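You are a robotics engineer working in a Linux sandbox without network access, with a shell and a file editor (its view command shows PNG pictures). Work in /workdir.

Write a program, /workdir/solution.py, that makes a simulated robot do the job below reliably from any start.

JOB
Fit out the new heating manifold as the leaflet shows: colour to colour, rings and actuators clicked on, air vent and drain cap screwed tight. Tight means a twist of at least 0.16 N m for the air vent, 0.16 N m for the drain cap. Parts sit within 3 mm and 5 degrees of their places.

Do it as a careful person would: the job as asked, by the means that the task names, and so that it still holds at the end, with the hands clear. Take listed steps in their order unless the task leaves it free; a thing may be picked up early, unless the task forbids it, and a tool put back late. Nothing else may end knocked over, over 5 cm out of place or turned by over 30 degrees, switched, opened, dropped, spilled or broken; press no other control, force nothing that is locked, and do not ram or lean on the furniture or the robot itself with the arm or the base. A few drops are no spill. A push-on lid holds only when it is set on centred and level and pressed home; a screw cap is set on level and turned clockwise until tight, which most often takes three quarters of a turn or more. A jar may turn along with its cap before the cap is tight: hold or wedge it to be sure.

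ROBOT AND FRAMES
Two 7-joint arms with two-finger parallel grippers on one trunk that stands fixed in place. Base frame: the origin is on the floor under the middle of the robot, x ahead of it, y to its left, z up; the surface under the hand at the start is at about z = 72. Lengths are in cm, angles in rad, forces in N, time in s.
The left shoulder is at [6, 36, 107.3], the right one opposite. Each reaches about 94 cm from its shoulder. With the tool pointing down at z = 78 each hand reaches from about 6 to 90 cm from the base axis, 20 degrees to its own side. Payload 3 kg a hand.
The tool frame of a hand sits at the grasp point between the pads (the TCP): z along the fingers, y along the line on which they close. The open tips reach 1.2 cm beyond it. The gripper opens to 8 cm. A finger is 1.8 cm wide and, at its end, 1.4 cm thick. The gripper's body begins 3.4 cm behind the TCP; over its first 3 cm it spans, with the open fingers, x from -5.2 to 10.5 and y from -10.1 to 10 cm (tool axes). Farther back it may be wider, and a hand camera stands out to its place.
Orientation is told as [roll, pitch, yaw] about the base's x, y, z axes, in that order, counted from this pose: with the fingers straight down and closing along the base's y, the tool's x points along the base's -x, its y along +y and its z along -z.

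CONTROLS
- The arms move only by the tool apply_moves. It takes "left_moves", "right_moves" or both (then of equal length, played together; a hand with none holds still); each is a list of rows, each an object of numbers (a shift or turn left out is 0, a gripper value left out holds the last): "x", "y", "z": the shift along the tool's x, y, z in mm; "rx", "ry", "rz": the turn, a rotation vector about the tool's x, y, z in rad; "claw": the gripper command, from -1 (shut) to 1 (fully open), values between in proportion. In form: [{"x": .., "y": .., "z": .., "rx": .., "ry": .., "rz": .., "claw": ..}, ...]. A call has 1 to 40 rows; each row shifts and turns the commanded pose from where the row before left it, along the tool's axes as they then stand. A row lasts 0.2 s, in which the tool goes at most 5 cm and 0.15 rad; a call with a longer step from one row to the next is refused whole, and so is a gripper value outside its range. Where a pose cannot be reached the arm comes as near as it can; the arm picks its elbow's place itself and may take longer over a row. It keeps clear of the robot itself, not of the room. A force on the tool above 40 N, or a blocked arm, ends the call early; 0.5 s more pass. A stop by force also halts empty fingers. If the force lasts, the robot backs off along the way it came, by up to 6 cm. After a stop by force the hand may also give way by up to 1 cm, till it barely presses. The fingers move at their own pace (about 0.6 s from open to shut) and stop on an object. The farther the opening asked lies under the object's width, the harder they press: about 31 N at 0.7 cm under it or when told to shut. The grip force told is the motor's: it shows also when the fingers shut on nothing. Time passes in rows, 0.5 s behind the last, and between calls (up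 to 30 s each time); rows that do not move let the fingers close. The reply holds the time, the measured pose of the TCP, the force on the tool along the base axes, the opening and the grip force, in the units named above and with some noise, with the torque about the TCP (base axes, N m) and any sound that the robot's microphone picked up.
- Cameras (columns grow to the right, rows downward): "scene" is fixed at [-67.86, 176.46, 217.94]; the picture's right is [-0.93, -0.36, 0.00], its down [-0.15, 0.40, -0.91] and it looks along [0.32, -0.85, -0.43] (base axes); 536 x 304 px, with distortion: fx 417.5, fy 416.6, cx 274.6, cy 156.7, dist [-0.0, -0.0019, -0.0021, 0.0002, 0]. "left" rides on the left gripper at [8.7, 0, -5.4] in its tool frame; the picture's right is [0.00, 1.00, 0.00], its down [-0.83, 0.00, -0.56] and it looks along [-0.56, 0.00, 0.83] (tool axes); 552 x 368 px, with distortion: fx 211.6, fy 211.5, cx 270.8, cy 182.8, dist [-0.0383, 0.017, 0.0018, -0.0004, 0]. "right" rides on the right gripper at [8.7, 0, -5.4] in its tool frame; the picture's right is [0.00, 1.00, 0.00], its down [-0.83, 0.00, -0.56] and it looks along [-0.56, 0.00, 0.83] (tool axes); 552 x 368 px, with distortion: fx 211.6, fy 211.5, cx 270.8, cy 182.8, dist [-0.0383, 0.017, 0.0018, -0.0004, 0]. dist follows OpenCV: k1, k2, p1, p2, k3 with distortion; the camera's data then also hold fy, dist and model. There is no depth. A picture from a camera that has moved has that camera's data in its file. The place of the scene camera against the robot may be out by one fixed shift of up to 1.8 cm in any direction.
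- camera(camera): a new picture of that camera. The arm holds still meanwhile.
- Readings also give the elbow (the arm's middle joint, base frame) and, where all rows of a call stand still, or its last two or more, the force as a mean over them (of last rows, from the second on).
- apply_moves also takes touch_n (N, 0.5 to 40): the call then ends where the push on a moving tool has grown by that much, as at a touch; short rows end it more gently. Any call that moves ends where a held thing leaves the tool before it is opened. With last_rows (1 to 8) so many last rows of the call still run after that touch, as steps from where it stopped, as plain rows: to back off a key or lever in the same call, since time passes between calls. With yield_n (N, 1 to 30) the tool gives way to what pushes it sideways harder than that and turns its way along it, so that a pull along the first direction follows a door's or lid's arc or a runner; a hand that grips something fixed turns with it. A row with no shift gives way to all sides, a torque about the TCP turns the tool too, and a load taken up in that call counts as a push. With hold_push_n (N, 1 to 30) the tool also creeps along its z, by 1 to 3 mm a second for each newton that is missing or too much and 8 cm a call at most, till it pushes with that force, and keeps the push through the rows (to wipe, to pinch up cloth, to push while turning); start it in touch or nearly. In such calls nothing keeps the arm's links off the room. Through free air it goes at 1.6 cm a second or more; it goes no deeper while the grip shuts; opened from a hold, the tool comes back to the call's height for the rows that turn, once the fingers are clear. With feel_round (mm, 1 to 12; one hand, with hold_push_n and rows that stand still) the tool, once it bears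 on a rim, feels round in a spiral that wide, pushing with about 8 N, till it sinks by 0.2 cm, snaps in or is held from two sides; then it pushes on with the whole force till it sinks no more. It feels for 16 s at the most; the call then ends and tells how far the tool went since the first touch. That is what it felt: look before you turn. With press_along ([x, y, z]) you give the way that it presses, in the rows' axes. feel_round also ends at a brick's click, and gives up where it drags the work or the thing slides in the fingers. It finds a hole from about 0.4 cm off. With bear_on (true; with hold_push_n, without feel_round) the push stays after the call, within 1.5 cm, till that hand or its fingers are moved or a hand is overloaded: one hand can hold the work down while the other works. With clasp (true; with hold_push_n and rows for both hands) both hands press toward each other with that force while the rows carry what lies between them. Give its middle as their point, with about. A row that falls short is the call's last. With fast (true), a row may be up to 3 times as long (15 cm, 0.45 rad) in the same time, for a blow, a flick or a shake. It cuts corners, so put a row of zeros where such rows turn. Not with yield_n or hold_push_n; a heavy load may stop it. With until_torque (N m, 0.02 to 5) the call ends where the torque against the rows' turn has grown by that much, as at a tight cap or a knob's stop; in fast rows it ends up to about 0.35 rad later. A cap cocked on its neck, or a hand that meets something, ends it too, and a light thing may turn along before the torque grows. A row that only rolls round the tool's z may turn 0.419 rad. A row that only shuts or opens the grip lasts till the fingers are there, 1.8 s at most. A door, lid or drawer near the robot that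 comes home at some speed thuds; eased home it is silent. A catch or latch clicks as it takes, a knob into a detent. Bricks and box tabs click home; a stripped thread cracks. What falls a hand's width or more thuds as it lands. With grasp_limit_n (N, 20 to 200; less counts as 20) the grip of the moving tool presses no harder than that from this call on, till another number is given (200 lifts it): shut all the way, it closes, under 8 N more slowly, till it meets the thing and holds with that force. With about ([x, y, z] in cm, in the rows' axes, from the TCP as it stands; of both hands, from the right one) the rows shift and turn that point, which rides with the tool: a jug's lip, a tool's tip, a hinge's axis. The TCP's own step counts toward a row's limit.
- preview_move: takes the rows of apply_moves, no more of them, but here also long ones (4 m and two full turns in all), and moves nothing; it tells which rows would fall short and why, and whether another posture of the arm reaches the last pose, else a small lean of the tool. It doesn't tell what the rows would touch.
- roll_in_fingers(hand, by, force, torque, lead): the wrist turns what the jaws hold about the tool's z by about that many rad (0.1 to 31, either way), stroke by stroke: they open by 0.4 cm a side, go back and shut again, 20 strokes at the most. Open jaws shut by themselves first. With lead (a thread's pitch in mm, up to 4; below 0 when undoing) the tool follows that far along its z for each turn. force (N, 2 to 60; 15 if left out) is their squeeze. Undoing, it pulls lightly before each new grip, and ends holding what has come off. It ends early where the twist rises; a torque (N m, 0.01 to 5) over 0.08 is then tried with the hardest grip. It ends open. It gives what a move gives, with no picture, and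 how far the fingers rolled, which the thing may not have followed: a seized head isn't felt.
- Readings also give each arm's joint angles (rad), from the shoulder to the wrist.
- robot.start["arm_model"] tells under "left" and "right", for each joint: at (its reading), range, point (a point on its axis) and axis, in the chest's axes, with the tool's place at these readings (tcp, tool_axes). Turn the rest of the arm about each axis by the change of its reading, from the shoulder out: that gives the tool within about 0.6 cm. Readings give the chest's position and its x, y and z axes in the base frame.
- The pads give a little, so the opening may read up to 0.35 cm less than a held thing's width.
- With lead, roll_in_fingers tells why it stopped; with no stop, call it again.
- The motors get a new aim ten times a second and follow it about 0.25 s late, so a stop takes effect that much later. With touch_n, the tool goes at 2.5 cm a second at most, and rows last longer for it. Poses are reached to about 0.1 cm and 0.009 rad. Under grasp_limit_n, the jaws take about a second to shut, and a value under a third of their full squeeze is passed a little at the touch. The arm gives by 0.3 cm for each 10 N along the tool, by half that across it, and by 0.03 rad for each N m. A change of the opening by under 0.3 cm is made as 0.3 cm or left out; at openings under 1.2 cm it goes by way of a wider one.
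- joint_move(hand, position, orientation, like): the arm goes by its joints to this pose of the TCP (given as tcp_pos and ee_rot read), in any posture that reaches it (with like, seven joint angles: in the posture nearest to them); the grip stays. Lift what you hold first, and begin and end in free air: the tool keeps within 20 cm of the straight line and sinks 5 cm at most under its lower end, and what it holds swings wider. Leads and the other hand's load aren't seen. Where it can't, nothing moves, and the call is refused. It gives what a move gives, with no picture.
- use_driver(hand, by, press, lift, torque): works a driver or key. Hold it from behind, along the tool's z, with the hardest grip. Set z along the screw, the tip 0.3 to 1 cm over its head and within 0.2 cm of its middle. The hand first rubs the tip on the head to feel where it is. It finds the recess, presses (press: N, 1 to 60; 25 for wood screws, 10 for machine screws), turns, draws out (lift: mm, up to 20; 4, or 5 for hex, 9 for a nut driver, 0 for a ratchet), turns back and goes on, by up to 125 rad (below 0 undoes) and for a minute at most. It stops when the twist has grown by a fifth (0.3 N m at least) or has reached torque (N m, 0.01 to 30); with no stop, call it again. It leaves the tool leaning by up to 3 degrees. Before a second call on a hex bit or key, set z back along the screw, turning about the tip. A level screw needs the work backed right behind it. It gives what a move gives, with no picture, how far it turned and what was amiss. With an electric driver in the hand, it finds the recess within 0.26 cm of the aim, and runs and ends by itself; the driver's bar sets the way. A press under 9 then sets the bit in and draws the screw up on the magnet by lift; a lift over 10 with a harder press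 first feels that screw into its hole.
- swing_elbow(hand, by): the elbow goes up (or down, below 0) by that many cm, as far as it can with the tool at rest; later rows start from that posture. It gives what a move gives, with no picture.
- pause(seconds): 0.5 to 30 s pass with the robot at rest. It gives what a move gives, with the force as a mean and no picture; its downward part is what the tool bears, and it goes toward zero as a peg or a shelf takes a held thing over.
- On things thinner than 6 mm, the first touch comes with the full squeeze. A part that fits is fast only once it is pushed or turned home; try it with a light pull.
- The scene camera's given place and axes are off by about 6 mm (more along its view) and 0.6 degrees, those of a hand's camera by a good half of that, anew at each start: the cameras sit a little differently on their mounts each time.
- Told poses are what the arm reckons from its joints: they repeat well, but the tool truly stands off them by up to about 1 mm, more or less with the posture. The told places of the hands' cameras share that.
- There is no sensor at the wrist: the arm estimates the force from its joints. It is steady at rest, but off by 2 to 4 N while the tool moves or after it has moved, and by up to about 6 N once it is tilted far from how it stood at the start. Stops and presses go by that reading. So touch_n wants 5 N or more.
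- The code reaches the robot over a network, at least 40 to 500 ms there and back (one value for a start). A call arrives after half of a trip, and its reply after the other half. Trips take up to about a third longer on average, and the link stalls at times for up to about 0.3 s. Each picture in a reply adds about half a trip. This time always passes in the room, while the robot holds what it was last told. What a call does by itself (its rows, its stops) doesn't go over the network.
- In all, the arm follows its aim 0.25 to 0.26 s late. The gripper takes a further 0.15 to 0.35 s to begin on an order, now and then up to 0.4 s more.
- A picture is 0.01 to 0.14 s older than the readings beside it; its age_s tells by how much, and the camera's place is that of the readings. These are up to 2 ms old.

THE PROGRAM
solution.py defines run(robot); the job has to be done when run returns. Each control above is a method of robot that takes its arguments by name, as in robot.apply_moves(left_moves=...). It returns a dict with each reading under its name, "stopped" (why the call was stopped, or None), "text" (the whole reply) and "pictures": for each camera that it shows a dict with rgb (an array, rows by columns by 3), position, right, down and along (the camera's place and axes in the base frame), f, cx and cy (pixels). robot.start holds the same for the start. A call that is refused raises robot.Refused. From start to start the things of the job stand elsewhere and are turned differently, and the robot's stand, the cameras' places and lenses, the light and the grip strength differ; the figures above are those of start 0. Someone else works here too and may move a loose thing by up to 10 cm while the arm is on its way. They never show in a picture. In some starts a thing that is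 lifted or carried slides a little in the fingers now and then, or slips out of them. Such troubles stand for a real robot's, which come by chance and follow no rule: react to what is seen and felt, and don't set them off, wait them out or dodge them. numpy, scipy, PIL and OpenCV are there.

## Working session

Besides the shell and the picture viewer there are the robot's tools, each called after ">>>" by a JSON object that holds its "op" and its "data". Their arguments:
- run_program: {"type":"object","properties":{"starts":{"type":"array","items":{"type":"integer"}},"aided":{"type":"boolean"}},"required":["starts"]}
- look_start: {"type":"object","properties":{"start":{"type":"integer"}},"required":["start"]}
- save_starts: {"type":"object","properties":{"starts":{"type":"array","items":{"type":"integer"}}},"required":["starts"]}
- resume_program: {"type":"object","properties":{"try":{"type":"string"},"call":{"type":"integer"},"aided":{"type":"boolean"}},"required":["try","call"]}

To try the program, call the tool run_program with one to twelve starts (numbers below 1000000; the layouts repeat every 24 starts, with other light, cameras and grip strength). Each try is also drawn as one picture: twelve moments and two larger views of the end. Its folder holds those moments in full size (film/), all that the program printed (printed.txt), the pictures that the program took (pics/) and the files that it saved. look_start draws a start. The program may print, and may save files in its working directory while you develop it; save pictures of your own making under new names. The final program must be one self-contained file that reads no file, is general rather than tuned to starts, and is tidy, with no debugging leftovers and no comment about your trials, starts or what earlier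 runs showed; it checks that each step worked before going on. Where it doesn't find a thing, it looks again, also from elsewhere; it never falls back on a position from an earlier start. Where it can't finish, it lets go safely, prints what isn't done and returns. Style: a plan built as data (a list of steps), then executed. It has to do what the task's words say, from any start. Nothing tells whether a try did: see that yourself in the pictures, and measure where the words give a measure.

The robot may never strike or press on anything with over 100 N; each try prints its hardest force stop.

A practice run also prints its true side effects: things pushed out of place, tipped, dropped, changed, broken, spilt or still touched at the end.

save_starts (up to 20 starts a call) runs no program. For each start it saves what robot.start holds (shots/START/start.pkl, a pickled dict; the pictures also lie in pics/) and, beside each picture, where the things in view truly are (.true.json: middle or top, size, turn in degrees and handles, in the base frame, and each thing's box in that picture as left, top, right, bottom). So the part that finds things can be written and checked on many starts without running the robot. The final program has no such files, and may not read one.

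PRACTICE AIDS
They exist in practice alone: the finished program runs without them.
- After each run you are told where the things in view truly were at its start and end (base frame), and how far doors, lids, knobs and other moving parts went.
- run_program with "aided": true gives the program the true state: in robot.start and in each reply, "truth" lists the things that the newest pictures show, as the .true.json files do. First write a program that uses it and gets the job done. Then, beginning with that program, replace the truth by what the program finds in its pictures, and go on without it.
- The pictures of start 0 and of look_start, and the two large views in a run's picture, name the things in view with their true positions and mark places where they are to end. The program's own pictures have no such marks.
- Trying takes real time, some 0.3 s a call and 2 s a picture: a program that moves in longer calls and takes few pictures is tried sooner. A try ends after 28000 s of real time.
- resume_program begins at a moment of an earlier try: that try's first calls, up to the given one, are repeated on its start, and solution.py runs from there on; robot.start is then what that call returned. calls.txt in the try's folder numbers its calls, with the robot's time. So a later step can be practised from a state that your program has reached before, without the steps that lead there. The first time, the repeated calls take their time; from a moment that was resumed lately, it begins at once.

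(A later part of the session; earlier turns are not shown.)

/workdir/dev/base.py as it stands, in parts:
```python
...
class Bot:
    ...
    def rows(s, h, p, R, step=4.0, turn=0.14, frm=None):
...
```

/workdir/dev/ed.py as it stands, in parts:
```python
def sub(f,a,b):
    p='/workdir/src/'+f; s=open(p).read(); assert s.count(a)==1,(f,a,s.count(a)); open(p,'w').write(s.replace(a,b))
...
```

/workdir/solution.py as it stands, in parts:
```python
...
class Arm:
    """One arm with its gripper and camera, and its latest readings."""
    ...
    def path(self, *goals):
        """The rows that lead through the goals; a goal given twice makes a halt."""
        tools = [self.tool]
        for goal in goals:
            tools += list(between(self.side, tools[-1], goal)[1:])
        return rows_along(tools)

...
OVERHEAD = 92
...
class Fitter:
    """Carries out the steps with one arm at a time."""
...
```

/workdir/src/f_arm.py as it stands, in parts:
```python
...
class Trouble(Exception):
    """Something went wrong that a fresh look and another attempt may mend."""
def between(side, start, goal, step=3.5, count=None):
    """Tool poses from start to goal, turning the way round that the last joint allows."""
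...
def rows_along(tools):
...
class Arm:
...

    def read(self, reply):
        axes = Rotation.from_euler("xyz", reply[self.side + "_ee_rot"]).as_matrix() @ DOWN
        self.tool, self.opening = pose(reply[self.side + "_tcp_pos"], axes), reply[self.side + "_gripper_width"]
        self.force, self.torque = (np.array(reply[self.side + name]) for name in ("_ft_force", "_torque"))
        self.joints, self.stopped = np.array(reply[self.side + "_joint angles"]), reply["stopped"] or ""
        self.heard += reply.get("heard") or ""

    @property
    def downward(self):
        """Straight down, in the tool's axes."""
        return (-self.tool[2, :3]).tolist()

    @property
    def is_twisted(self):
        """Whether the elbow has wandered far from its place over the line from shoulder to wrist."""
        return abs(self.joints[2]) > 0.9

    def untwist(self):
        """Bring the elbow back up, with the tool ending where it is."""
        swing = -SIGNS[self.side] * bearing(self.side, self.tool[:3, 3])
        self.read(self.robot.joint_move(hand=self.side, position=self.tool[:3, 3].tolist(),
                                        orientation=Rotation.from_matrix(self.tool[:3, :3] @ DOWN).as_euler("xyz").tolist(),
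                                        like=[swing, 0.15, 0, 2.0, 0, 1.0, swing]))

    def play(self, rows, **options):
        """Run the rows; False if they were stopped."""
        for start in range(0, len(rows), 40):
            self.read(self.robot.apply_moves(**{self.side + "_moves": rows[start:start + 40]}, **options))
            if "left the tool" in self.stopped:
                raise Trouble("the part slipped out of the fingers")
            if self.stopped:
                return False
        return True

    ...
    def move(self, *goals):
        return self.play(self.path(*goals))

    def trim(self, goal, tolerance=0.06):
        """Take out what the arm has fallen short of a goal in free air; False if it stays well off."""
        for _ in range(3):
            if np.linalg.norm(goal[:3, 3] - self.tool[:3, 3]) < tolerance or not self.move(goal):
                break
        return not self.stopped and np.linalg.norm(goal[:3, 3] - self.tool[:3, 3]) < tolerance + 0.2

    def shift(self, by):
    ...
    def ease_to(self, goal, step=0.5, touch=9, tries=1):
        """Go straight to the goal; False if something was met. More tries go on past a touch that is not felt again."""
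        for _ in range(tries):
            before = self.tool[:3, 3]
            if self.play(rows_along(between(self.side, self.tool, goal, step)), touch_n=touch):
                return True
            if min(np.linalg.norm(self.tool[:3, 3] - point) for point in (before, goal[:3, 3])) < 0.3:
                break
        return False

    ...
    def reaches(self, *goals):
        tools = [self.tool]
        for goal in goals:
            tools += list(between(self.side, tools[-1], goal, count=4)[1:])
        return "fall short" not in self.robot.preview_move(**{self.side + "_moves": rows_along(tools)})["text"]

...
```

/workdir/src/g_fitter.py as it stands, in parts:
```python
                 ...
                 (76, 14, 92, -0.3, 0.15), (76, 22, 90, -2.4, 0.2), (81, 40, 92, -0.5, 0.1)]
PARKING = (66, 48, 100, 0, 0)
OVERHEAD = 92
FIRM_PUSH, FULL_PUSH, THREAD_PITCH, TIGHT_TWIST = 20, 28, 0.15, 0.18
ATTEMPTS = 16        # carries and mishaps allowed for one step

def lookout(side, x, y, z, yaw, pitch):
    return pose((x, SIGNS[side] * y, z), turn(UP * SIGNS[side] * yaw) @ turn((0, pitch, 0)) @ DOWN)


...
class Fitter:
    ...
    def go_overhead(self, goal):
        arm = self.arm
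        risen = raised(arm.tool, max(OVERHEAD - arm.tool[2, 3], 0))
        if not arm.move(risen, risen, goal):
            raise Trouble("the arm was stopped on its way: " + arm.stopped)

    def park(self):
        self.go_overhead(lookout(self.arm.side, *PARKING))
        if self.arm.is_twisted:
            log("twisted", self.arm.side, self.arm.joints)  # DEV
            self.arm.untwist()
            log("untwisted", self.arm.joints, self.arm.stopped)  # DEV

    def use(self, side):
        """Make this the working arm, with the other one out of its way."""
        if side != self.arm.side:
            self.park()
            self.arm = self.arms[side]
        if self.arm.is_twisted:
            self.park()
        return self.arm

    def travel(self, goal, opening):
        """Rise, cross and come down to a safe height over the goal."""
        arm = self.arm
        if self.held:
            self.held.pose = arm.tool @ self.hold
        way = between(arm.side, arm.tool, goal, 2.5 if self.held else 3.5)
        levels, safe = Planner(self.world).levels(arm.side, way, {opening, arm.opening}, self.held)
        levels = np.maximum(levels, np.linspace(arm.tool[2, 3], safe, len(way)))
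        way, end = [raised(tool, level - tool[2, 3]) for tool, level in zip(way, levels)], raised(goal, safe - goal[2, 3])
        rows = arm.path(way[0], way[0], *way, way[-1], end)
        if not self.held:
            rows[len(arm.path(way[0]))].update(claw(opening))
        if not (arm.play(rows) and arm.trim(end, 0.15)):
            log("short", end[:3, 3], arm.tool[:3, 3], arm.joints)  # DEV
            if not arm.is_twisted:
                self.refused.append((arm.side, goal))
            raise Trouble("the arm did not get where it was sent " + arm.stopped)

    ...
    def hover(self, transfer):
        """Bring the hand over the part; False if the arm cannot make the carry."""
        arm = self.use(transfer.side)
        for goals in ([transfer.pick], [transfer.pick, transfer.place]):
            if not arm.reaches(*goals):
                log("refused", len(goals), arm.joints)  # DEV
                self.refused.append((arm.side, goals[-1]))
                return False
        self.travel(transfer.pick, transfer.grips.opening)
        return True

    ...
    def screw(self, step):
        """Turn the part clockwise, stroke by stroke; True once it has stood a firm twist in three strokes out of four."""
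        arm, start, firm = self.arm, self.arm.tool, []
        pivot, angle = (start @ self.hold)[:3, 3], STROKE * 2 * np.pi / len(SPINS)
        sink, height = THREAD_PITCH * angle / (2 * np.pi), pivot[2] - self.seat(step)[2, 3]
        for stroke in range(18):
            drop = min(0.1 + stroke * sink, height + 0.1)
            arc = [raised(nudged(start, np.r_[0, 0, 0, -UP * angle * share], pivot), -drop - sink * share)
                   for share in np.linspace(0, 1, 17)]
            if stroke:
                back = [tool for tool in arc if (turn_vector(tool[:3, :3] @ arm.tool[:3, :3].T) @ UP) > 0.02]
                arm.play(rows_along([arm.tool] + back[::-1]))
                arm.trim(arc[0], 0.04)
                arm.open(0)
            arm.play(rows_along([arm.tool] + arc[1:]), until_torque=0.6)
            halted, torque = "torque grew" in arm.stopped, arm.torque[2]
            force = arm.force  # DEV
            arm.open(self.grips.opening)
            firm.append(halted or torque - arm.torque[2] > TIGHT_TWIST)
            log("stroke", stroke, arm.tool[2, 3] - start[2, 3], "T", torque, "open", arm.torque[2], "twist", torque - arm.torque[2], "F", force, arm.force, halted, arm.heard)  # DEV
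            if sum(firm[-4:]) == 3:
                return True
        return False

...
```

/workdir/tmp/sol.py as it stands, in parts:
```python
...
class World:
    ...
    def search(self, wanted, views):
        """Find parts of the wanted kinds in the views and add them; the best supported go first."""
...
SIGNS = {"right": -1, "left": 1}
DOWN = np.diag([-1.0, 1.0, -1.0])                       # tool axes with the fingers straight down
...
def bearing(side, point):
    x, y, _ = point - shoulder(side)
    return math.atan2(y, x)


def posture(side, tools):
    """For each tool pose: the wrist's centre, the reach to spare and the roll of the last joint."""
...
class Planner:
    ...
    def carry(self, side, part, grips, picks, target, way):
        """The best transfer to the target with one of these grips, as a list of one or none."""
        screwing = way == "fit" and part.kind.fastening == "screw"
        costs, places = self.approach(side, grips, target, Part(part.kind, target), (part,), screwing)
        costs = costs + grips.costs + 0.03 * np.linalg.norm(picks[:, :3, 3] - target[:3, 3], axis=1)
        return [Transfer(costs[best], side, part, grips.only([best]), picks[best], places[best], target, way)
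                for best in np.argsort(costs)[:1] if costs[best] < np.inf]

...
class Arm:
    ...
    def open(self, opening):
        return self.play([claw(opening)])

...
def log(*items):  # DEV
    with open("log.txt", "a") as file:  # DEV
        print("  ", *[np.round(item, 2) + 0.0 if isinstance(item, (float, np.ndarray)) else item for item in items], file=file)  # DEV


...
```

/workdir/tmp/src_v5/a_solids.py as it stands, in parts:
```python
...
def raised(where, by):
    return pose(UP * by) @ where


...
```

```bash
cd /workdir && grep -n -B6 -A4 "inf" runs/026_start65/log.txt runs/026_start56/log.txt | cut -c1-230; grep -h "press " runs/026*/log.txt | awk '{print}' | shuf -n 25 --random-source=<(yes)
```

```text
runs/026_start65/log.txt-221-   >> red actuator right [ 77.41 -30.34  75.5 ] fit [74.93 11.89 78.  ] 2.13 lean 22.5 22.5 calls 640
runs/026_start65/log.txt-222-   pick 0.6 0.73 shift [-0.14 -0.06  0.  ] tilt [0. 0. 0.] q [-0.11  0.78  0.2   1.73  0.36  0.38 -1.09]
runs/026_start65/log.txt-223-   grip 3.69 of 3.7 off [-0.01 -0.01 -0.02] F [ 1.2 -0.6 -0.8]
runs/026_start65/log.txt-224-   hold 0.77 shift [0.09 0.07 0.  ] tilt [-0.02 -0.03] q [ 0.51  1.05  0.12  1.08  0.14  0.67 -0.59]
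runs/026_start65/log.txt-225-   outline 0.76 [-0.03  0.04  0.  ]
runs/026_start65/log.txt-226-   touch 5.24 [0.02 0.03] F [ 1.5 -1.9  3.5] 
runs/026_start65/log.txt:227:   pressed -0.01 inf
runs/026_start65/log.txt-228-   outline 0.75 [-0.04  0.    0.  ]
runs/026_start65/log.txt-229-   seated 0.8 proud -0.05
runs/026_start65/log.txt-230-   >> yellow actuator left [ 67.42 -11.4   75.5 ] fit [74.87  6.93 78.  ] 0.59 lean 0.26 0.26 calls 664
runs/026_start65/log.txt-231-   pick 0.66 0.75 shift [0.   0.06 0.  ] tilt [0. 0. 0.] q [ 0.48  1.11  0.31  1.04 -0.33  1.03 -0.64]
--
runs/026_start56/log.txt-175-   pick 0.8 0.96 shift [-0.02 -0.07  0.  ] tilt [0. 0. 0.] q [ 0.33  0.83  0.26  1.6  -0.37  0.65  0.56]
runs/026_start56/log.txt-176-   bore 0.78 0.9962644 0.030790009
runs/026_start56/log.txt-177-   grip 2.83 of 2.8 off [ 0.   -0.03 -0.02] F [-0.5 -1.3  2. ]
runs/026_start56/log.txt-178-   hold 0.87 shift [-0.04  0.05  0.05] tilt [0. 0.] q [ 0.04  1.08  0.42  1.02 -0.35  1.   -0.39]
runs/026_start56/log.txt-179-   outline 0.75 [-0.03  0.01  0.  ]
runs/026_start56/log.txt-180-   touch 6.12 [-0.07 -0.01] F [ 2.5 -1.6  6.9] 
runs/026_start56/log.txt:181:   pressed -0.16 inf
runs/026_start56/log.txt-182-   outline 0.74 [-0.01 -0.01  0.  ]
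runs/026_start56/log.txt-183-   seated 0.86 proud -0.03
runs/026_start56/log.txt-184-   >> valve insert left [64.71 18.02 74.45] fit [74.84  1.92 77.3 ] 0.87 lean 0.26 0.26 calls 536
runs/026_start56/log.txt-185-   pick 0.82 0.72 shift [-0.03  0.01  0.  ] tilt [0. 0. 0.] q [ 0.34  0.59 -0.04  1.96  0.04  0.58 -0.83]
   press -0.17 load [-4.6 -3.4 16.7] sent [-0.17 -0.12 -1.25] snap
   press -0.13 load [-4.2 -3.8 16.9] sent [-0.19 -0.12 -1.25] snap
   press -0.14 load [-4.1  1.8 20.4] sent [-0.29  0.11 -1.5 ] snap
   press -0.13 load [-0.8  0.  17.5] sent [-0.24  0.11 -1.5 ] snap
   press -0.29 load [-0.3 -0.9 21.5] sent [-0.29  0.08 -1.75] snap
   press -0.11 load [-4.9 -4.2 15.3] sent [-0.14 -0.08 -1.  ] snap
   press -0.02 load [ 1.9  0.1 21.2] sent [-0.32 -0.22 -1.75] 
   press -0.83 load [-0.3  0.1 21. ] sent [-0.29  0.12 -2.15] 
   press -0.29 load [-2.5  0.6 16. ] sent [-0.24  0.09 -1.5 ] snap
   press -0.08 load [-3.2  0.1 22.5] sent [-0.29  0.18 -1.75] 
   press -0.02 load [-3.  -2.  22.1] sent [-0.3  -0.16 -1.75] 
   press -0.03 load [ 0.8 -0.2 21.6] sent [-0.25 -0.15 -1.75] 
   press -0.81 load [-0.3  0.5 23.3] sent [-0.35  0.24 -2.45] 
   press -0.14 load [-3.5  0.  15.3] sent [-0.22  0.06 -1.25] snap
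   press -0.14 load [-2.3  2.7 15.9] sent [-0.19  0.09 -1.25] snap
   press -0.01 load [ 0.1 -1.  28.7] sent [-0.37  0.05 -1.95] 
   press -0.15 load [-3.3 -1.8 16.5] sent [-0.21 -0.09 -1.25] snap
   press -0.91 load [-1.  -0.7 21.5] sent [-0.39 -0.14 -2.25] 
   press -0.02 load [-1.9  1.3 29.5] sent [-0.4   0.17 -1.95] 
   press -0.01 load [-1.6  0.4 22.3] sent [-0.28  0.11 -1.75] 
   press -0.14 load [-3.   1.3 20.1] sent [-0.27 -0.06 -1.5 ] snap
   press -0.04 load [-1.4  0.1 24.3] sent [-0.31  0.15 -1.75] 
   press -0.03 load [-1.2 -0.1 22. ] sent [-0.24 -0.14 -1.75] 
   press -0.1 load [-3.8 -0.7 15.3] sent [-0.19 -0.07 -1.25] snap
   press -1.02 load [-3.   1.5 20.3] sent [-0.45  0.19 -2.5 ] 
```

```bash
cd /workdir && python3 - <<'E'
import re,glob,numpy as np
Q=[]
for f in glob.glob('runs/02[3-6]*/log.txt'):
    for l in open(f):
        m=re.search(r' q \[(.*?)\]',l)
        if m: Q.append((np.array(m.group(1).split(),float),f,l.split()[0]))
A=np.array([q for q,_,_ in Q])
print(len(A)); print(np.percentile(A,[0,0.5,2,50,98,99.5,100],axis=0).round(2))
for q,f,w in Q:
    if abs(q[4])>1.2 or q[5]<-0.1: print(f[5:16],w,q)
E
grep -l twisted runs/*/log.txt; grep -h twisted runs/*/log.txt | head
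```

```text
1341
[[-1.18  0.3  -1.12  0.73 -2.86 -0.57 -3.48]
 [-0.84  0.51 -0.95  0.83 -1.65 -0.43 -2.95]
 [-0.57  0.56 -0.6   0.89 -1.36 -0.21 -2.41]
 [ 0.11  0.95  0.22  1.4  -0.15  0.76 -0.69]
 [ 1.    1.24  0.83  2.19  0.62  1.29  1.52]
 [ 1.38  1.33  0.95  2.34  1.05  1.64  1.8 ]
 [ 1.61  1.6   1.    2.43  2.5   1.88  2.07]]
024_start42 pick [ 0.06  0.62  0.06  2.26  0.1  -0.4  -0.1 ]
026_start52 pick [ 0.22  0.59 -0.12  2.35 -0.07 -0.45  0.13]
026_start52 pick [ 0.03  0.56 -0.03  2.43 -0.03 -0.5   0.04]
026_start52 pick [-0.39  0.63  0.51  2.36  0.52 -0.52 -0.63]
026_start52 hold [ 0.48  0.75 -0.01  1.88 -1.48  0.84 -0.68]
024_start37 pick [ 0.64  0.97  0.21  1.37 -1.3   0.9  -1.12]
024_start37 pick [ 0.48  1.01 -0.59  1.57 -0.99 -0.2  -1.62]
026_start55 pick [ 0.65  0.65 -0.06  1.95 -1.38  0.85 -0.71]
026_start56 pick [ 0.6   0.82 -0.01  1.82 -0.19 -0.13  0.17]
026_start56 pick [ 0.59  0.83 -0.01  1.8  -0.19 -0.15  0.17]
026_start56 hold [-0.03  0.75  0.28  1.85  1.58  0.14 -2.1 ]
026_start78 pick [ 0.69  0.83  0.06  1.6  -1.22  0.82 -1.01]
026_start78 hold [ 0.82  1.02 -0.34  1.39 -1.58 -0.04  1.95]
026_start78 pick [ 0.63  0.98  0.22  1.36 -1.3   0.92 -1.13]
024_start48 pick [ 0.62  0.7   0.    1.85 -1.39  0.87 -0.77]
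024_start41 pick [ 0.61  0.85 -0.02  1.73 -0.52 -0.11  0.47]
026_start58 pick [ 0.58  0.65 -0.05  1.94 -1.43  0.83 -0.73]
026_start58 pick [ 0.59  0.67 -0.04  1.91 -1.39  0.86 -0.73]
026_start58 pick [ 0.59  0.66 -0.04  1.91 -1.37  0.86 -0.74]
026_start58 hold [-0.06  0.88  0.13  1.74 -1.74 -0.37  1.  ]
023_start7/ hold [ 1.38  1.17 -0.83  1.95  0.26 -0.28 -2.24]
023_start7/ pick [ 0.53  0.69  0.04  1.78 -1.91  0.49 -0.84]
023_start7/ hold [ 1.38  1.17 -0.85  1.96  0.15 -0.28 -2.14]
023_start7/ pick [ 0.5   0.68  0.02  1.86 -1.33  0.75 -0.88]
023_start7/ pick [ 0.49  0.66  0.01  1.9  -1.38  0.7  -0.87]
023_start7/ hold [-0.49  1.07  0.79  1.78 -2.46  0.15  1.54]
024_start49 pick [ 0.58  0.65 -0.03  1.94 -1.41  0.85 -0.73]
024_start49 hold [ 0.23  0.9   0.15  1.75 -1.2  -0.21  0.73]
024_start39 pick [-0.01  0.65  0.02  2.2   0.02 -0.36 -0.03]
024_start39 pick [-0.01  0.65  0.02  2.21  0.03 -0.37 -0.03]
024_start54 hold [ 1.02  1.08 -0.61  1.47 -1.15 -0.19  1.71]
024_start54 pick [ 0.68  0.97  0.15  1.36 -1.23  0.88 -1.13]
026_start59 hold [-0.34  0.73  0.28  1.92  1.71  0.54  0.6 ]
026_start59 pick [ 0.58  0.65 -0.03  1.94 -1.42  0.84 -0.72]
026_start59 hold [-0.08  0.88  0.16  1.75 -1.74 -0.36  0.98]
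026_start64 pick [-0.04  0.64  0.1   2.24  0.13 -0.39 -0.14]
026_start64 pick [ 0.61  0.8   0.15  1.67 -1.42  0.65 -1.06]
026_start64 hold [ 0.23  0.92  0.21  1.6  -1.84  0.02  1.59]
026_start64 hold [-0.03  0.9   0.51  1.77 -0.24 -0.15 -0.37]
026_start64 pick [ 0.55  0.99  0.4   1.4  -1.55  1.08 -1.  ]
026_start64 pick [-0.27  0.8   0.42  1.72 -1.29  1.16 -0.76]
024_start43 pick [ 0.65  0.63 -0.07  1.98 -1.38  0.84 -0.7 ]
024_start43 hold [ 0.24  0.9   0.13  1.72 -1.3  -0.21  0.84]
024_start43 pick [ 0.86  0.77 -0.89  2.35 -0.49 -0.35  1.23]
024_start43 pick [ 0.87  0.78 -0.89  2.34 -0.49 -0.34  1.23]
024_start43 pick [ 0.82  0.92 -0.01  1.44 -1.27  0.88 -1.  ]
024_start40 pick [-0.04  0.63  0.1   2.23  0.14 -0.38 -0.15]
024_start40 pick [ 0.45  0.94  0.5   1.55 -1.61  1.16 -0.9 ]
024_start40 pick [ 0.1   0.98  0.86  1.7  -1.86  1.15  2.07]
024_start40 hold [ 0.21  1.12  0.7   1.43 -1.58  1.33 -0.87]
026_start66 pick [ 0.06  0.62  0.07  2.26  0.11 -0.4  -0.12]
026_start66 pick [-0.24  0.64  0.26  2.26 -0.22 -0.36 -0.17]
026_start66 pick [ 0.6   1.1   0.41  1.21 -1.56  1.07 -1.11]
024_start38 hold [-0.22  0.92  0.57  1.8  -0.73 -0.12 -0.03]
024_start38 pick [-0.17  0.8   0.04  1.68 -1.37  0.3  -1.43]
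024_start36 pick [ 0.65  0.89  0.15  1.51 -1.4   0.96 -0.95]
026_start65 hold [ 0.52  0.86 -0.44  1.71 -1.4   0.42 -0.85]
026_start65 pick [ 0.68  0.75  0.03  1.76 -1.36  0.91 -0.81]
026_start65 hold [ 0.25  0.9   0.12  1.71 -1.32 -0.22  0.87]
023_start32 pick [ 0.68  0.7  -0.42  2.19  0.17 -0.29  0.37]
023_start32 hold [ 0.8   1.07 -0.28  1.73 -0.2  -0.57 -2.75]
023_start32 pick [ 1.38  0.82 -0.92  2.11  2.46  0.42 -1.87]
023_start32 hold [ 1.49  1.6  -1.12  1.91  2.03  0.38 -3.48]
023_start32 pick [ 0.47  1.14  0.25  1.22 -1.29  0.04 -2.12]
023_start32 pick [ 0.18  0.6  -0.1   2.31 -0.14 -0.43  0.15]
023_start32 pick [-0.67  0.69  0.83  2.22 -2.86  0.5  -0.76]
023_start32 pick [ 1.35  0.82 -0.98  2.21  2.5   0.46 -1.88]
023_start32 hold [ 1.5   1.44 -1.05  1.98  1.45  0.26 -2.88]
023_start32 hold [-0.34  0.86  0.28  2.03 -0.35 -0.45 -0.14]
024_start57 hold [ 0.15  0.86  0.18  1.6  -1.27  1.12 -0.8 ]
024_start57 pick [ 0.16  0.63 -0.09  2.25 -0.13 -0.39  0.14]
024_start57 pick [ 0.83  0.87 -0.6   1.85 -1.15 -0.43 -1.8 ]
024_start57 pick [ 0.89  0.87 -0.63  1.87 -1.08 -0.44 -1.82]
026_start53 pick [ 0.04  0.59  0.07  2.34 -0.03 -0.44 -0.05]
026_start53 pick [ 0.86  1.05 -0.01  1.22 -1.21  0.88 -1.14]
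026_start53 pick [ 0.6   1.09  0.39  1.22 -1.54  1.05 -1.11]
026_start53 hold [ 1.46  1.14 -0.91  2.1   0.04 -0.35  1.13]
runs/017_start0/log.txt
runs/017_start25/log.txt
runs/017_start7/log.txt
runs/018_start0/log.txt
runs/018_start25/log.txt
runs/019_start27/log.txt
runs/019_start28/log.txt
runs/019_start29/log.txt
runs/019_start30/log.txt
runs/019_start32/log.txt
runs/022_start32/log.txt
runs/023_start32/log.txt
runs/023_start7/log.txt
runs/024_start40/log.txt
runs/024_start41/log.txt
runs/024_start42/log.txt
runs/024_start43/log.txt
runs/024_start48/log.txt
runs/024_start49/log.txt
runs/024_start54/log.txt
runs/024_start57/log.txt
runs/026_start52/log.txt
runs/026_start53/log.txt
runs/026_start55/log.txt
runs/026_start64/log.txt
runs/026_start65/log.txt
runs/026_start66/log.txt
   twisted left [-1.28  0.65  1.26  1.87 -0.69  1.14  0.25]
   untwisted [-0.19  0.26 -0.01  1.91  0.01  0.97 -0.19] 
   twisted left [ 0.7   0.44 -0.99  1.9   0.44  1.04 -0.48]
   untwisted [-0.19  0.26 -0.01  1.91  0.01  0.97 -0.2 ] 
   twisted left [-1.28  0.66  1.26  1.87 -0.69  1.14  0.23]
   untwisted [-0.19  0.26 -0.01  1.92  0.01  0.96 -0.21] 
   twisted left [-1.27  0.63  1.24  1.88 -0.66  1.13  0.23]
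   untwisted [-0.2   0.26  0.    1.92  0.    0.96 -0.2 ] 
   twisted left [-1.28  0.66  1.26  1.87 -0.69  1.15  0.24]
   untwisted [-0.2   0.26  0.    1.91  0.    0.97 -0.2 ] 
```

```bash
cd /workdir && tail -50 solution.py | cut -c1-200; cat dev/build.sh; cat dev/ed.py
```

```text
                troubles.append(str(trouble))
                if troubles.count(troubles[-1]) > 4:
                    break
        return False


CALLS = [0]  # DEV
def run(robot):
    class Counter:  # DEV
        def __getattr__(self, name, robot=robot):  # DEV
            CALLS[0] += name in ("apply_moves", "camera", "preview_move", "joint_move")  # DEV
            return getattr(robot, name)  # DEV
    robot = Counter()  # DEV
    fitter = Fitter(robot)
    left = list(PLAN)
    while left and fitter.carry_out(left[0]):
        left.pop(0)
    if left:
        print("Not done:", ", ".join(step.kind.name for step in left))
    try:
        fitter.free_hand()
        fitter.park()
    except (Trouble, robot.Refused) as trouble:
        print("The arm is not parked:", trouble)


def run(robot):
    arm = Arm.__new__(Arm); arm.robot, arm.side, arm.heard = robot, "right", ""; arm.read(robot.start)
    print(arm.tool[:3, 3].round(2), arm.opening, robot.start["right_finger_force"])
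    start = arm.tool
    def stroke(grip, limit, step):
        arm.open(3.9); arm.move(start); arm.trim(start, 0.04)
        t0 = arm.torque[2]
        if grip: arm.open(0)
        t1 = arm.torque[2]
        arc = [nudged(start, np.r_[0, 0, 0, -UP * step * k], start[:3, 3]) for k in range(1, 13)]
        arm.play(rows_along([arm.tool] + arc), until_torque=limit)
        turned = -turn_vector(arm.tool[:3, :3] @ start[:3, :3].T)[2]
        print("grip" if grip else "free", limit, step, "T", t0, t1, arm.torque[2], "turned %.2f" % turned, arm.stopped[:100])
    for limit in (0.1, 0.15, 0.2, 0.3, 0.4):
        stroke(False, limit, 0.13)
    for limit in (0.2, 0.3, 0.4, 0.5, 0.6, 0.7, 0.8):
        stroke(True, limit, 0.13)
    for limit in (0.3, 0.4, 0.5, 0.6):
        stroke(True, limit, 0.03)
    for torque in (0.2, 0.3, 0.4, 0.6):
        arm.open(3.9); arm.move(start); arm.trim(start, 0.04)
        r = robot.roll_in_fingers(hand="right", by=1.5, force=60, torque=torque, lead=0.01); arm.read(r)
        print(torque, r["stopped"], r["text"][:330].replace("\n", " | "))
    arm.open(3.9); arm.move(raised(arm.tool, 6))
# dev build keeps the DEV lines; "final" strips them
cd /workdir
if [ "$1" = final ]; then cat src/[a-z]_*.py | grep -v '# DEV$' | python3 -c "import sys,re; print(re.sub(r'\n{4,}','\n\n\n',sys.stdin.read()),end='')" > solution.py; else cat src/[a-z]_*.py > solution.py; fi
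python3 -c "import ast;ast.parse(open('/workdir/solution.py').read())" && wc -l solution.py
def sub(f,a,b):
    p='/workdir/src/'+f; s=open(p).read(); assert s.count(a)==1,(f,a,s.count(a)); open(p,'w').write(s.replace(a,b))
def between(f,a,b,new):
    """Replace from the start of a up to the start of b."""
    p='/workdir/src/'+f; s=open(p).read(); assert s.count(a)==1,(f,a,s.count(a)); i=s.index(a); j=s.index(b,i) if b else len(s); open(p,'w').write(s[:i]+new+s[j:])
```

```bash
cd /workdir && cp -r src tmp/src_v6 && cd dev && python3 - <<'E'
from ed import *
between('f_arm.py','    @property\n    def is_twisted','    def play(','''    @property
    def is_twisted(self):
        """Whether the elbow or the wrist has wandered far from its usual posture."""
        return abs(self.joints[2]) > 0.9 or abs(self.joints[4]) > 1.65

    def is_at(self, goal, tolerance):
        return np.linalg.norm(goal[:3, 3] - self.tool[:3, 3]) < tolerance

    def untwist(self, goal):
        """Rise to the goal's height and go there by the joints, into the usual posture, if that can be done from here."""
        self.move(raised(self.tool, goal[2, 3] - self.tool[2, 3]))
        swing, angles = -SIGNS[self.side] * bearing(self.side, goal[:3, 3]), Rotation.from_matrix(goal[:3, :3] @ DOWN)
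        with suppress(self.robot.Refused):
            self.read(self.robot.joint_move(hand=self.side, position=goal[:3, 3].tolist(),
                                            orientation=angles.as_euler("xyz").tolist(),
                                            like=[swing, 0.15, 0, 2.0, 0, 1.0, swing]))

''')
sub('f_arm.py','''            if np.linalg.norm(goal[:3, 3] - self.tool[:3, 3]) < tolerance or not self.move(goal):
                break
        return not self.stopped and np.linalg.norm(goal[:3, 3] - self.tool[:3, 3]) < tolerance + 0.2
''','''            if self.is_at(goal, tolerance) or not self.move(goal):
                break
        return not self.stopped and self.is_at(goal, tolerance + 0.2)
''')
sub('f_arm.py','''            before = self.tool[:3, 3]
            if self.play(rows_along(between(self.side, self.tool, goal, step)), touch_n=touch):
                return True
            if min(np.linalg.norm(self.tool[:3, 3] - point) for point in (before, goal[:3, 3])) < 0.3:
''','''            before = self.tool
            if self.play(rows_along(between(self.side, self.tool, goal, step)), touch_n=touch):
                return True
            if self.is_at(before, 0.3) or self.is_at(goal, 0.3):
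''')
between('g_fitter.py','    def park(self):','    def use(self','''    def park(self):
        """Take the arm out of the other one's way, and back into its usual posture."""
        arm, goal = self.arm, lookout(self.arm.side, *PARKING)
        for attempt in range(3):
            if attempt or arm.is_twisted:
                log("twisted", arm.side, arm.tool[:3, 3], arm.joints)  # DEV
                arm.untwist(lookout(arm.side, *ALOFT))
                log("untwisted", arm.tool[:3, 3], arm.joints, arm.stopped)  # DEV
            self.go_overhead(goal)
            if arm.is_at(goal, 2) and not arm.is_twisted:
                return
        raise Trouble("the arm did not get out of the way")

''')
sub('g_fitter.py','PARKING = (66, 48, 100, 0, 0)\n','PARKING, ALOFT = (66, 48, 100, 0, 0), (62, 30, 104, 0, 0)\n')
sub('g_fitter.py','''            if not arm.is_twisted:
                self.refused.append((arm.side, goal))
''','''            self.refused.append((arm.side, goal))
''')
sub('g_fitter.py','''        """Bring the hand over the part; False if the arm cannot make the carry."""
        arm = self.use(transfer.side)
        for goals in ([transfer.pick], [transfer.pick, transfer.place]):
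            if not arm.reaches(*goals):
                log("refused", len(goals), arm.joints)  # DEV
                self.refused.append((arm.side, goals[-1]))
                return False
''','''        """Bring the hand over the part; False if the arm cannot make the carry, even from its usual posture."""
        arm = self.use(transfer.side)
        if not arm.reaches(transfer.pick, transfer.place):
            log("unreached", arm.joints)  # DEV
            self.park()
            for goals in ([transfer.pick], [transfer.pick, transfer.place]):
                if not arm.reaches(*goals):
                    log("refused", len(goals), arm.joints)  # DEV
                    self.refused.append((arm.side, goals[-1]))
                    return False
''')
sub('g_fitter.py','ATTEMPTS = 16 ','''TWIST_LIMITS = [0.6] * 11 + [0.4] * 4 + [0.3] * 4    # what ends each screwing stroke: less once the pads may be sliding
ATTEMPTS = 16 ''')
sub('g_fitter.py','for stroke in range(18):','for stroke, limit in enumerate(TWIST_LIMITS):')
sub('g_fitter.py','until_torque=0.6)','until_torque=limit)')
E
cd /workdir; head -20 src/a_solids.py
```

```text
import math
from dataclasses import dataclass, field, replace
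from functools import lru_cache
from itertools import product

import cv2
import numpy as np
from scipy import ndimage
from scipy.spatial.transform import Rotation

# ---------------------------------------------------------------- solids

WOOD, TABLE, BRASS, PALE, BLACK, RED, YELLOW, GREEN, BLUE, ANY = range(10)
SOLID = np.dtype([("at", float, 3), ("axes", float, (3, 3)), ("half", float, 3),
                  ("round", bool), ("colour", int)])
UP = np.array([0.0, 0.0, 1.0])


def first(items):
    return items[0]
```

```bash
cd /workdir && sed -i 's/^from dataclasses import/from contextlib import suppress\nfrom dataclasses import/' src/a_solids.py && bash dev/build.sh && cat >> solution.py <<'E'


def run(robot):
    def bare(side):
        arm = Arm.__new__(Arm); arm.robot, arm.side, arm.heard = robot, side, ""; arm.read(robot.start); return arm
    f = Fitter.__new__(Fitter); f.arms = {s: bare(s) for s in SIGNS}; f.arm = arm = f.arms["left"]
    print(arm.tool[:3, 3].round(2), arm.joints, arm.opening)
    start = arm.tool
    risen = raised(arm.tool, OVERHEAD - arm.tool[2, 3])
    print(robot.preview_move(left_moves=arm.path(risen, risen, lookout("left", *PARKING)))["text"][:900])
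    arm.move(risen); print("risen", arm.tool[:3, 3].round(2), arm.joints)
    r = robot.apply_moves(left_moves=arm.path(lookout("left", *PARKING))); arm.read(r)
    print(r["stopped"], r["text"][:700]); print(arm.tool[:3, 3].round(2), arm.joints)
    f.park()
    print("parked", arm.tool[:3, 3].round(2), arm.joints)
E
```

```text
1730 solution.py
```

>>> {"op": "resume_program", "data": {"try": "026_start58", "call": 208}}

```text
start 58: the program ran to its end; ended at 478 s after 6 calls; force stops 0; side effects: none; picture: runs/028_start58/film.png
truly, at the start (base frame, cm): valve insert middle [79.5, 27.6, 74.4], turned -84.0 degrees; flow meter middle [67.3, -14.6, 75.7], turned -114.0 degrees; valve insert middle [69.1, 23.5, 74.4], turned 10.0 degrees; flow meter middle [67.1, -22.6, 75.7], turned 144.0 degrees; valve insert middle [90.6, 29.4, 73.0], turned 177.0 degrees; flow meter middle [76.1, -22.4, 75.7], turned -74.0 degrees; valve insert middle [85.0, 23.0, 74.4], turned -90.0 degrees; flow meter middle [85.0, -23.0, 75.7], turned -90.0 degrees; blue thermometer middle [67.6, 37.6, 74.3], turned -73.0 degrees; red thermometer middle [76.9, 46.9, 73.4], turned -155.0 degrees; red actuator middle [80.5, -36.5, 74.8], turned 36.0 degrees; locking ring middle [64.6, 29.8, 73.7], turned -90.0 degrees; yellow actuator middle [61.1, -31.6, 74.8], turned -43.0 degrees; locking ring middle [75.2, 20.8, 73.7], turned 124.0 degrees; green actuator middle [74.6, -27.9, 74.8], turned 83.0 degrees; locking ring middle [78.3, 31.8, 73.7], turned 87.0 degrees
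truly, at the end (base frame, cm): valve insert middle [79.5, 27.6, 74.4], turned -84.0 degrees; flow meter middle [67.3, -14.6, 75.7], turned -114.0 degrees; valve insert middle [69.1, 23.5, 74.4], turned 10.0 degrees; flow meter middle [67.1, -22.6, 75.7], turned 144.0 degrees; valve insert middle [90.6, 29.4, 73.0], turned 177.0 degrees; flow meter middle [76.1, -22.4, 75.7], turned -74.0 degrees; valve insert middle [85.0, 23.0, 74.4], turned -90.0 degrees; flow meter middle [85.0, -23.0, 75.7], turned -90.0 degrees; blue thermometer middle [67.6, 37.6, 74.3], turned -73.0 degrees; red thermometer middle [76.9, 46.9, 73.4], turned -155.0 degrees; red actuator middle [80.9, -36.6, 74.8], turned -21.0 degrees; locking ring middle [64.6, 29.8, 73.7], turned -90.0 degrees; yellow actuator middle [66.4, -5.2, 75.5], turned 132.0 degrees; locking ring middle [75.2, 20.8, 73.7], turned 124.0 degrees; green actuator middle [74.8, -27.8, 74.8], turned 29.0 degrees; locking ring middle [78.3, 31.8, 73.7], turned 87.0 degrees
[67.11 15.9  76.6 ] [-0.087  0.922  0.168  1.74  -1.702 -0.332  0.923] 4.18
left hand would fall short: row 8, 9, 10, 11, 12, 13, 14, 15, 16 (row 8: joint 6, 7 at its end (1 is at the shoulder); short by 3.3 cm and 0.105 rad; another posture of the arm reaches the last pose)
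risen [67.1  15.99 92.04] [ 0.154  0.639 -0.08   1.641 -2.185 -0.571  1.646]
None t: 470.0
left_tcp_pos: [66.89, 19.21, 92.77]
left_ee_rot: [-0.039, -0.579, -0.75]
left_ft_force: [-2.4, 1.0, 0.2]
left_torque: [-0.43, -0.52, -0.03]
left_gripper_width: 4.18
left_finger_force: 0.1
left_joint angles: [-0.068, 0.644, 0.209, 1.559, -2.644, -0.565, 2.079]
left_elbow: [31.51, 36.1, 127.7]
left hand out of reach, approached as far as the arm can: row 2 (row 2: joint 6, 7 at its end (1 is at the shoulder); short by 3.3 cm and 0.105 rad)
right_tcp_pos: [65.99, -47.95, 99.92]
right_ee_rot: [0.0, -0.003, 0.004]
right_ft_force: [-2.2, 1.0, -1.0]
right_torque: [-0.18, -0.18, -0.12]
right_gripper_width: 7.99
right_finger_force: 0.0
right_joint angles: [-0.026, 0.264, -0.183, 1.92, 0.059,
[66.89 19.21 92.77] [-0.068  0.644  0.209  1.559 -2.644 -0.565  2.079]
parked [66.02 47.97 99.91] [-0.016  0.267 -0.195  1.913  0.068  0.969 -0.244]
```

```bash
cd /workdir/dev && python3 - <<'E'
from ed import *
sub('f_arm.py','''        """Run the rows; False if they were stopped."""
        for start in range(0, len(rows), 40):
            self.read(self.robot.apply_moves(**{self.side + "_moves": rows[start:start + 40]}, **options))
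            if "left the tool" in self.stopped:
                raise Trouble("the part slipped out of the fingers")
            if self.stopped:
                return False
''','''        """Run the rows; False if they were stopped, or if the rest would start from the wrong place."""
        for start in range(0, len(rows), 40):
            reply = self.robot.apply_moves(**{self.side + "_moves": rows[start:start + 40]}, **options)
            self.read(reply)
            if "left the tool" in self.stopped:
                raise Trouble("the part slipped out of the fingers")
            if self.stopped or rows[start + 40:] and "out of reach" in reply["text"]:
                return False
''')
sub('g_fitter.py','if not (arm.play(rows) and arm.trim(end, 0.15)):','if not (arm.play(rows) and arm.is_at(end, 3) and arm.trim(end, 0.15)):')
E
cd /workdir; bash dev/build.sh
```

```text
1731 solution.py
```

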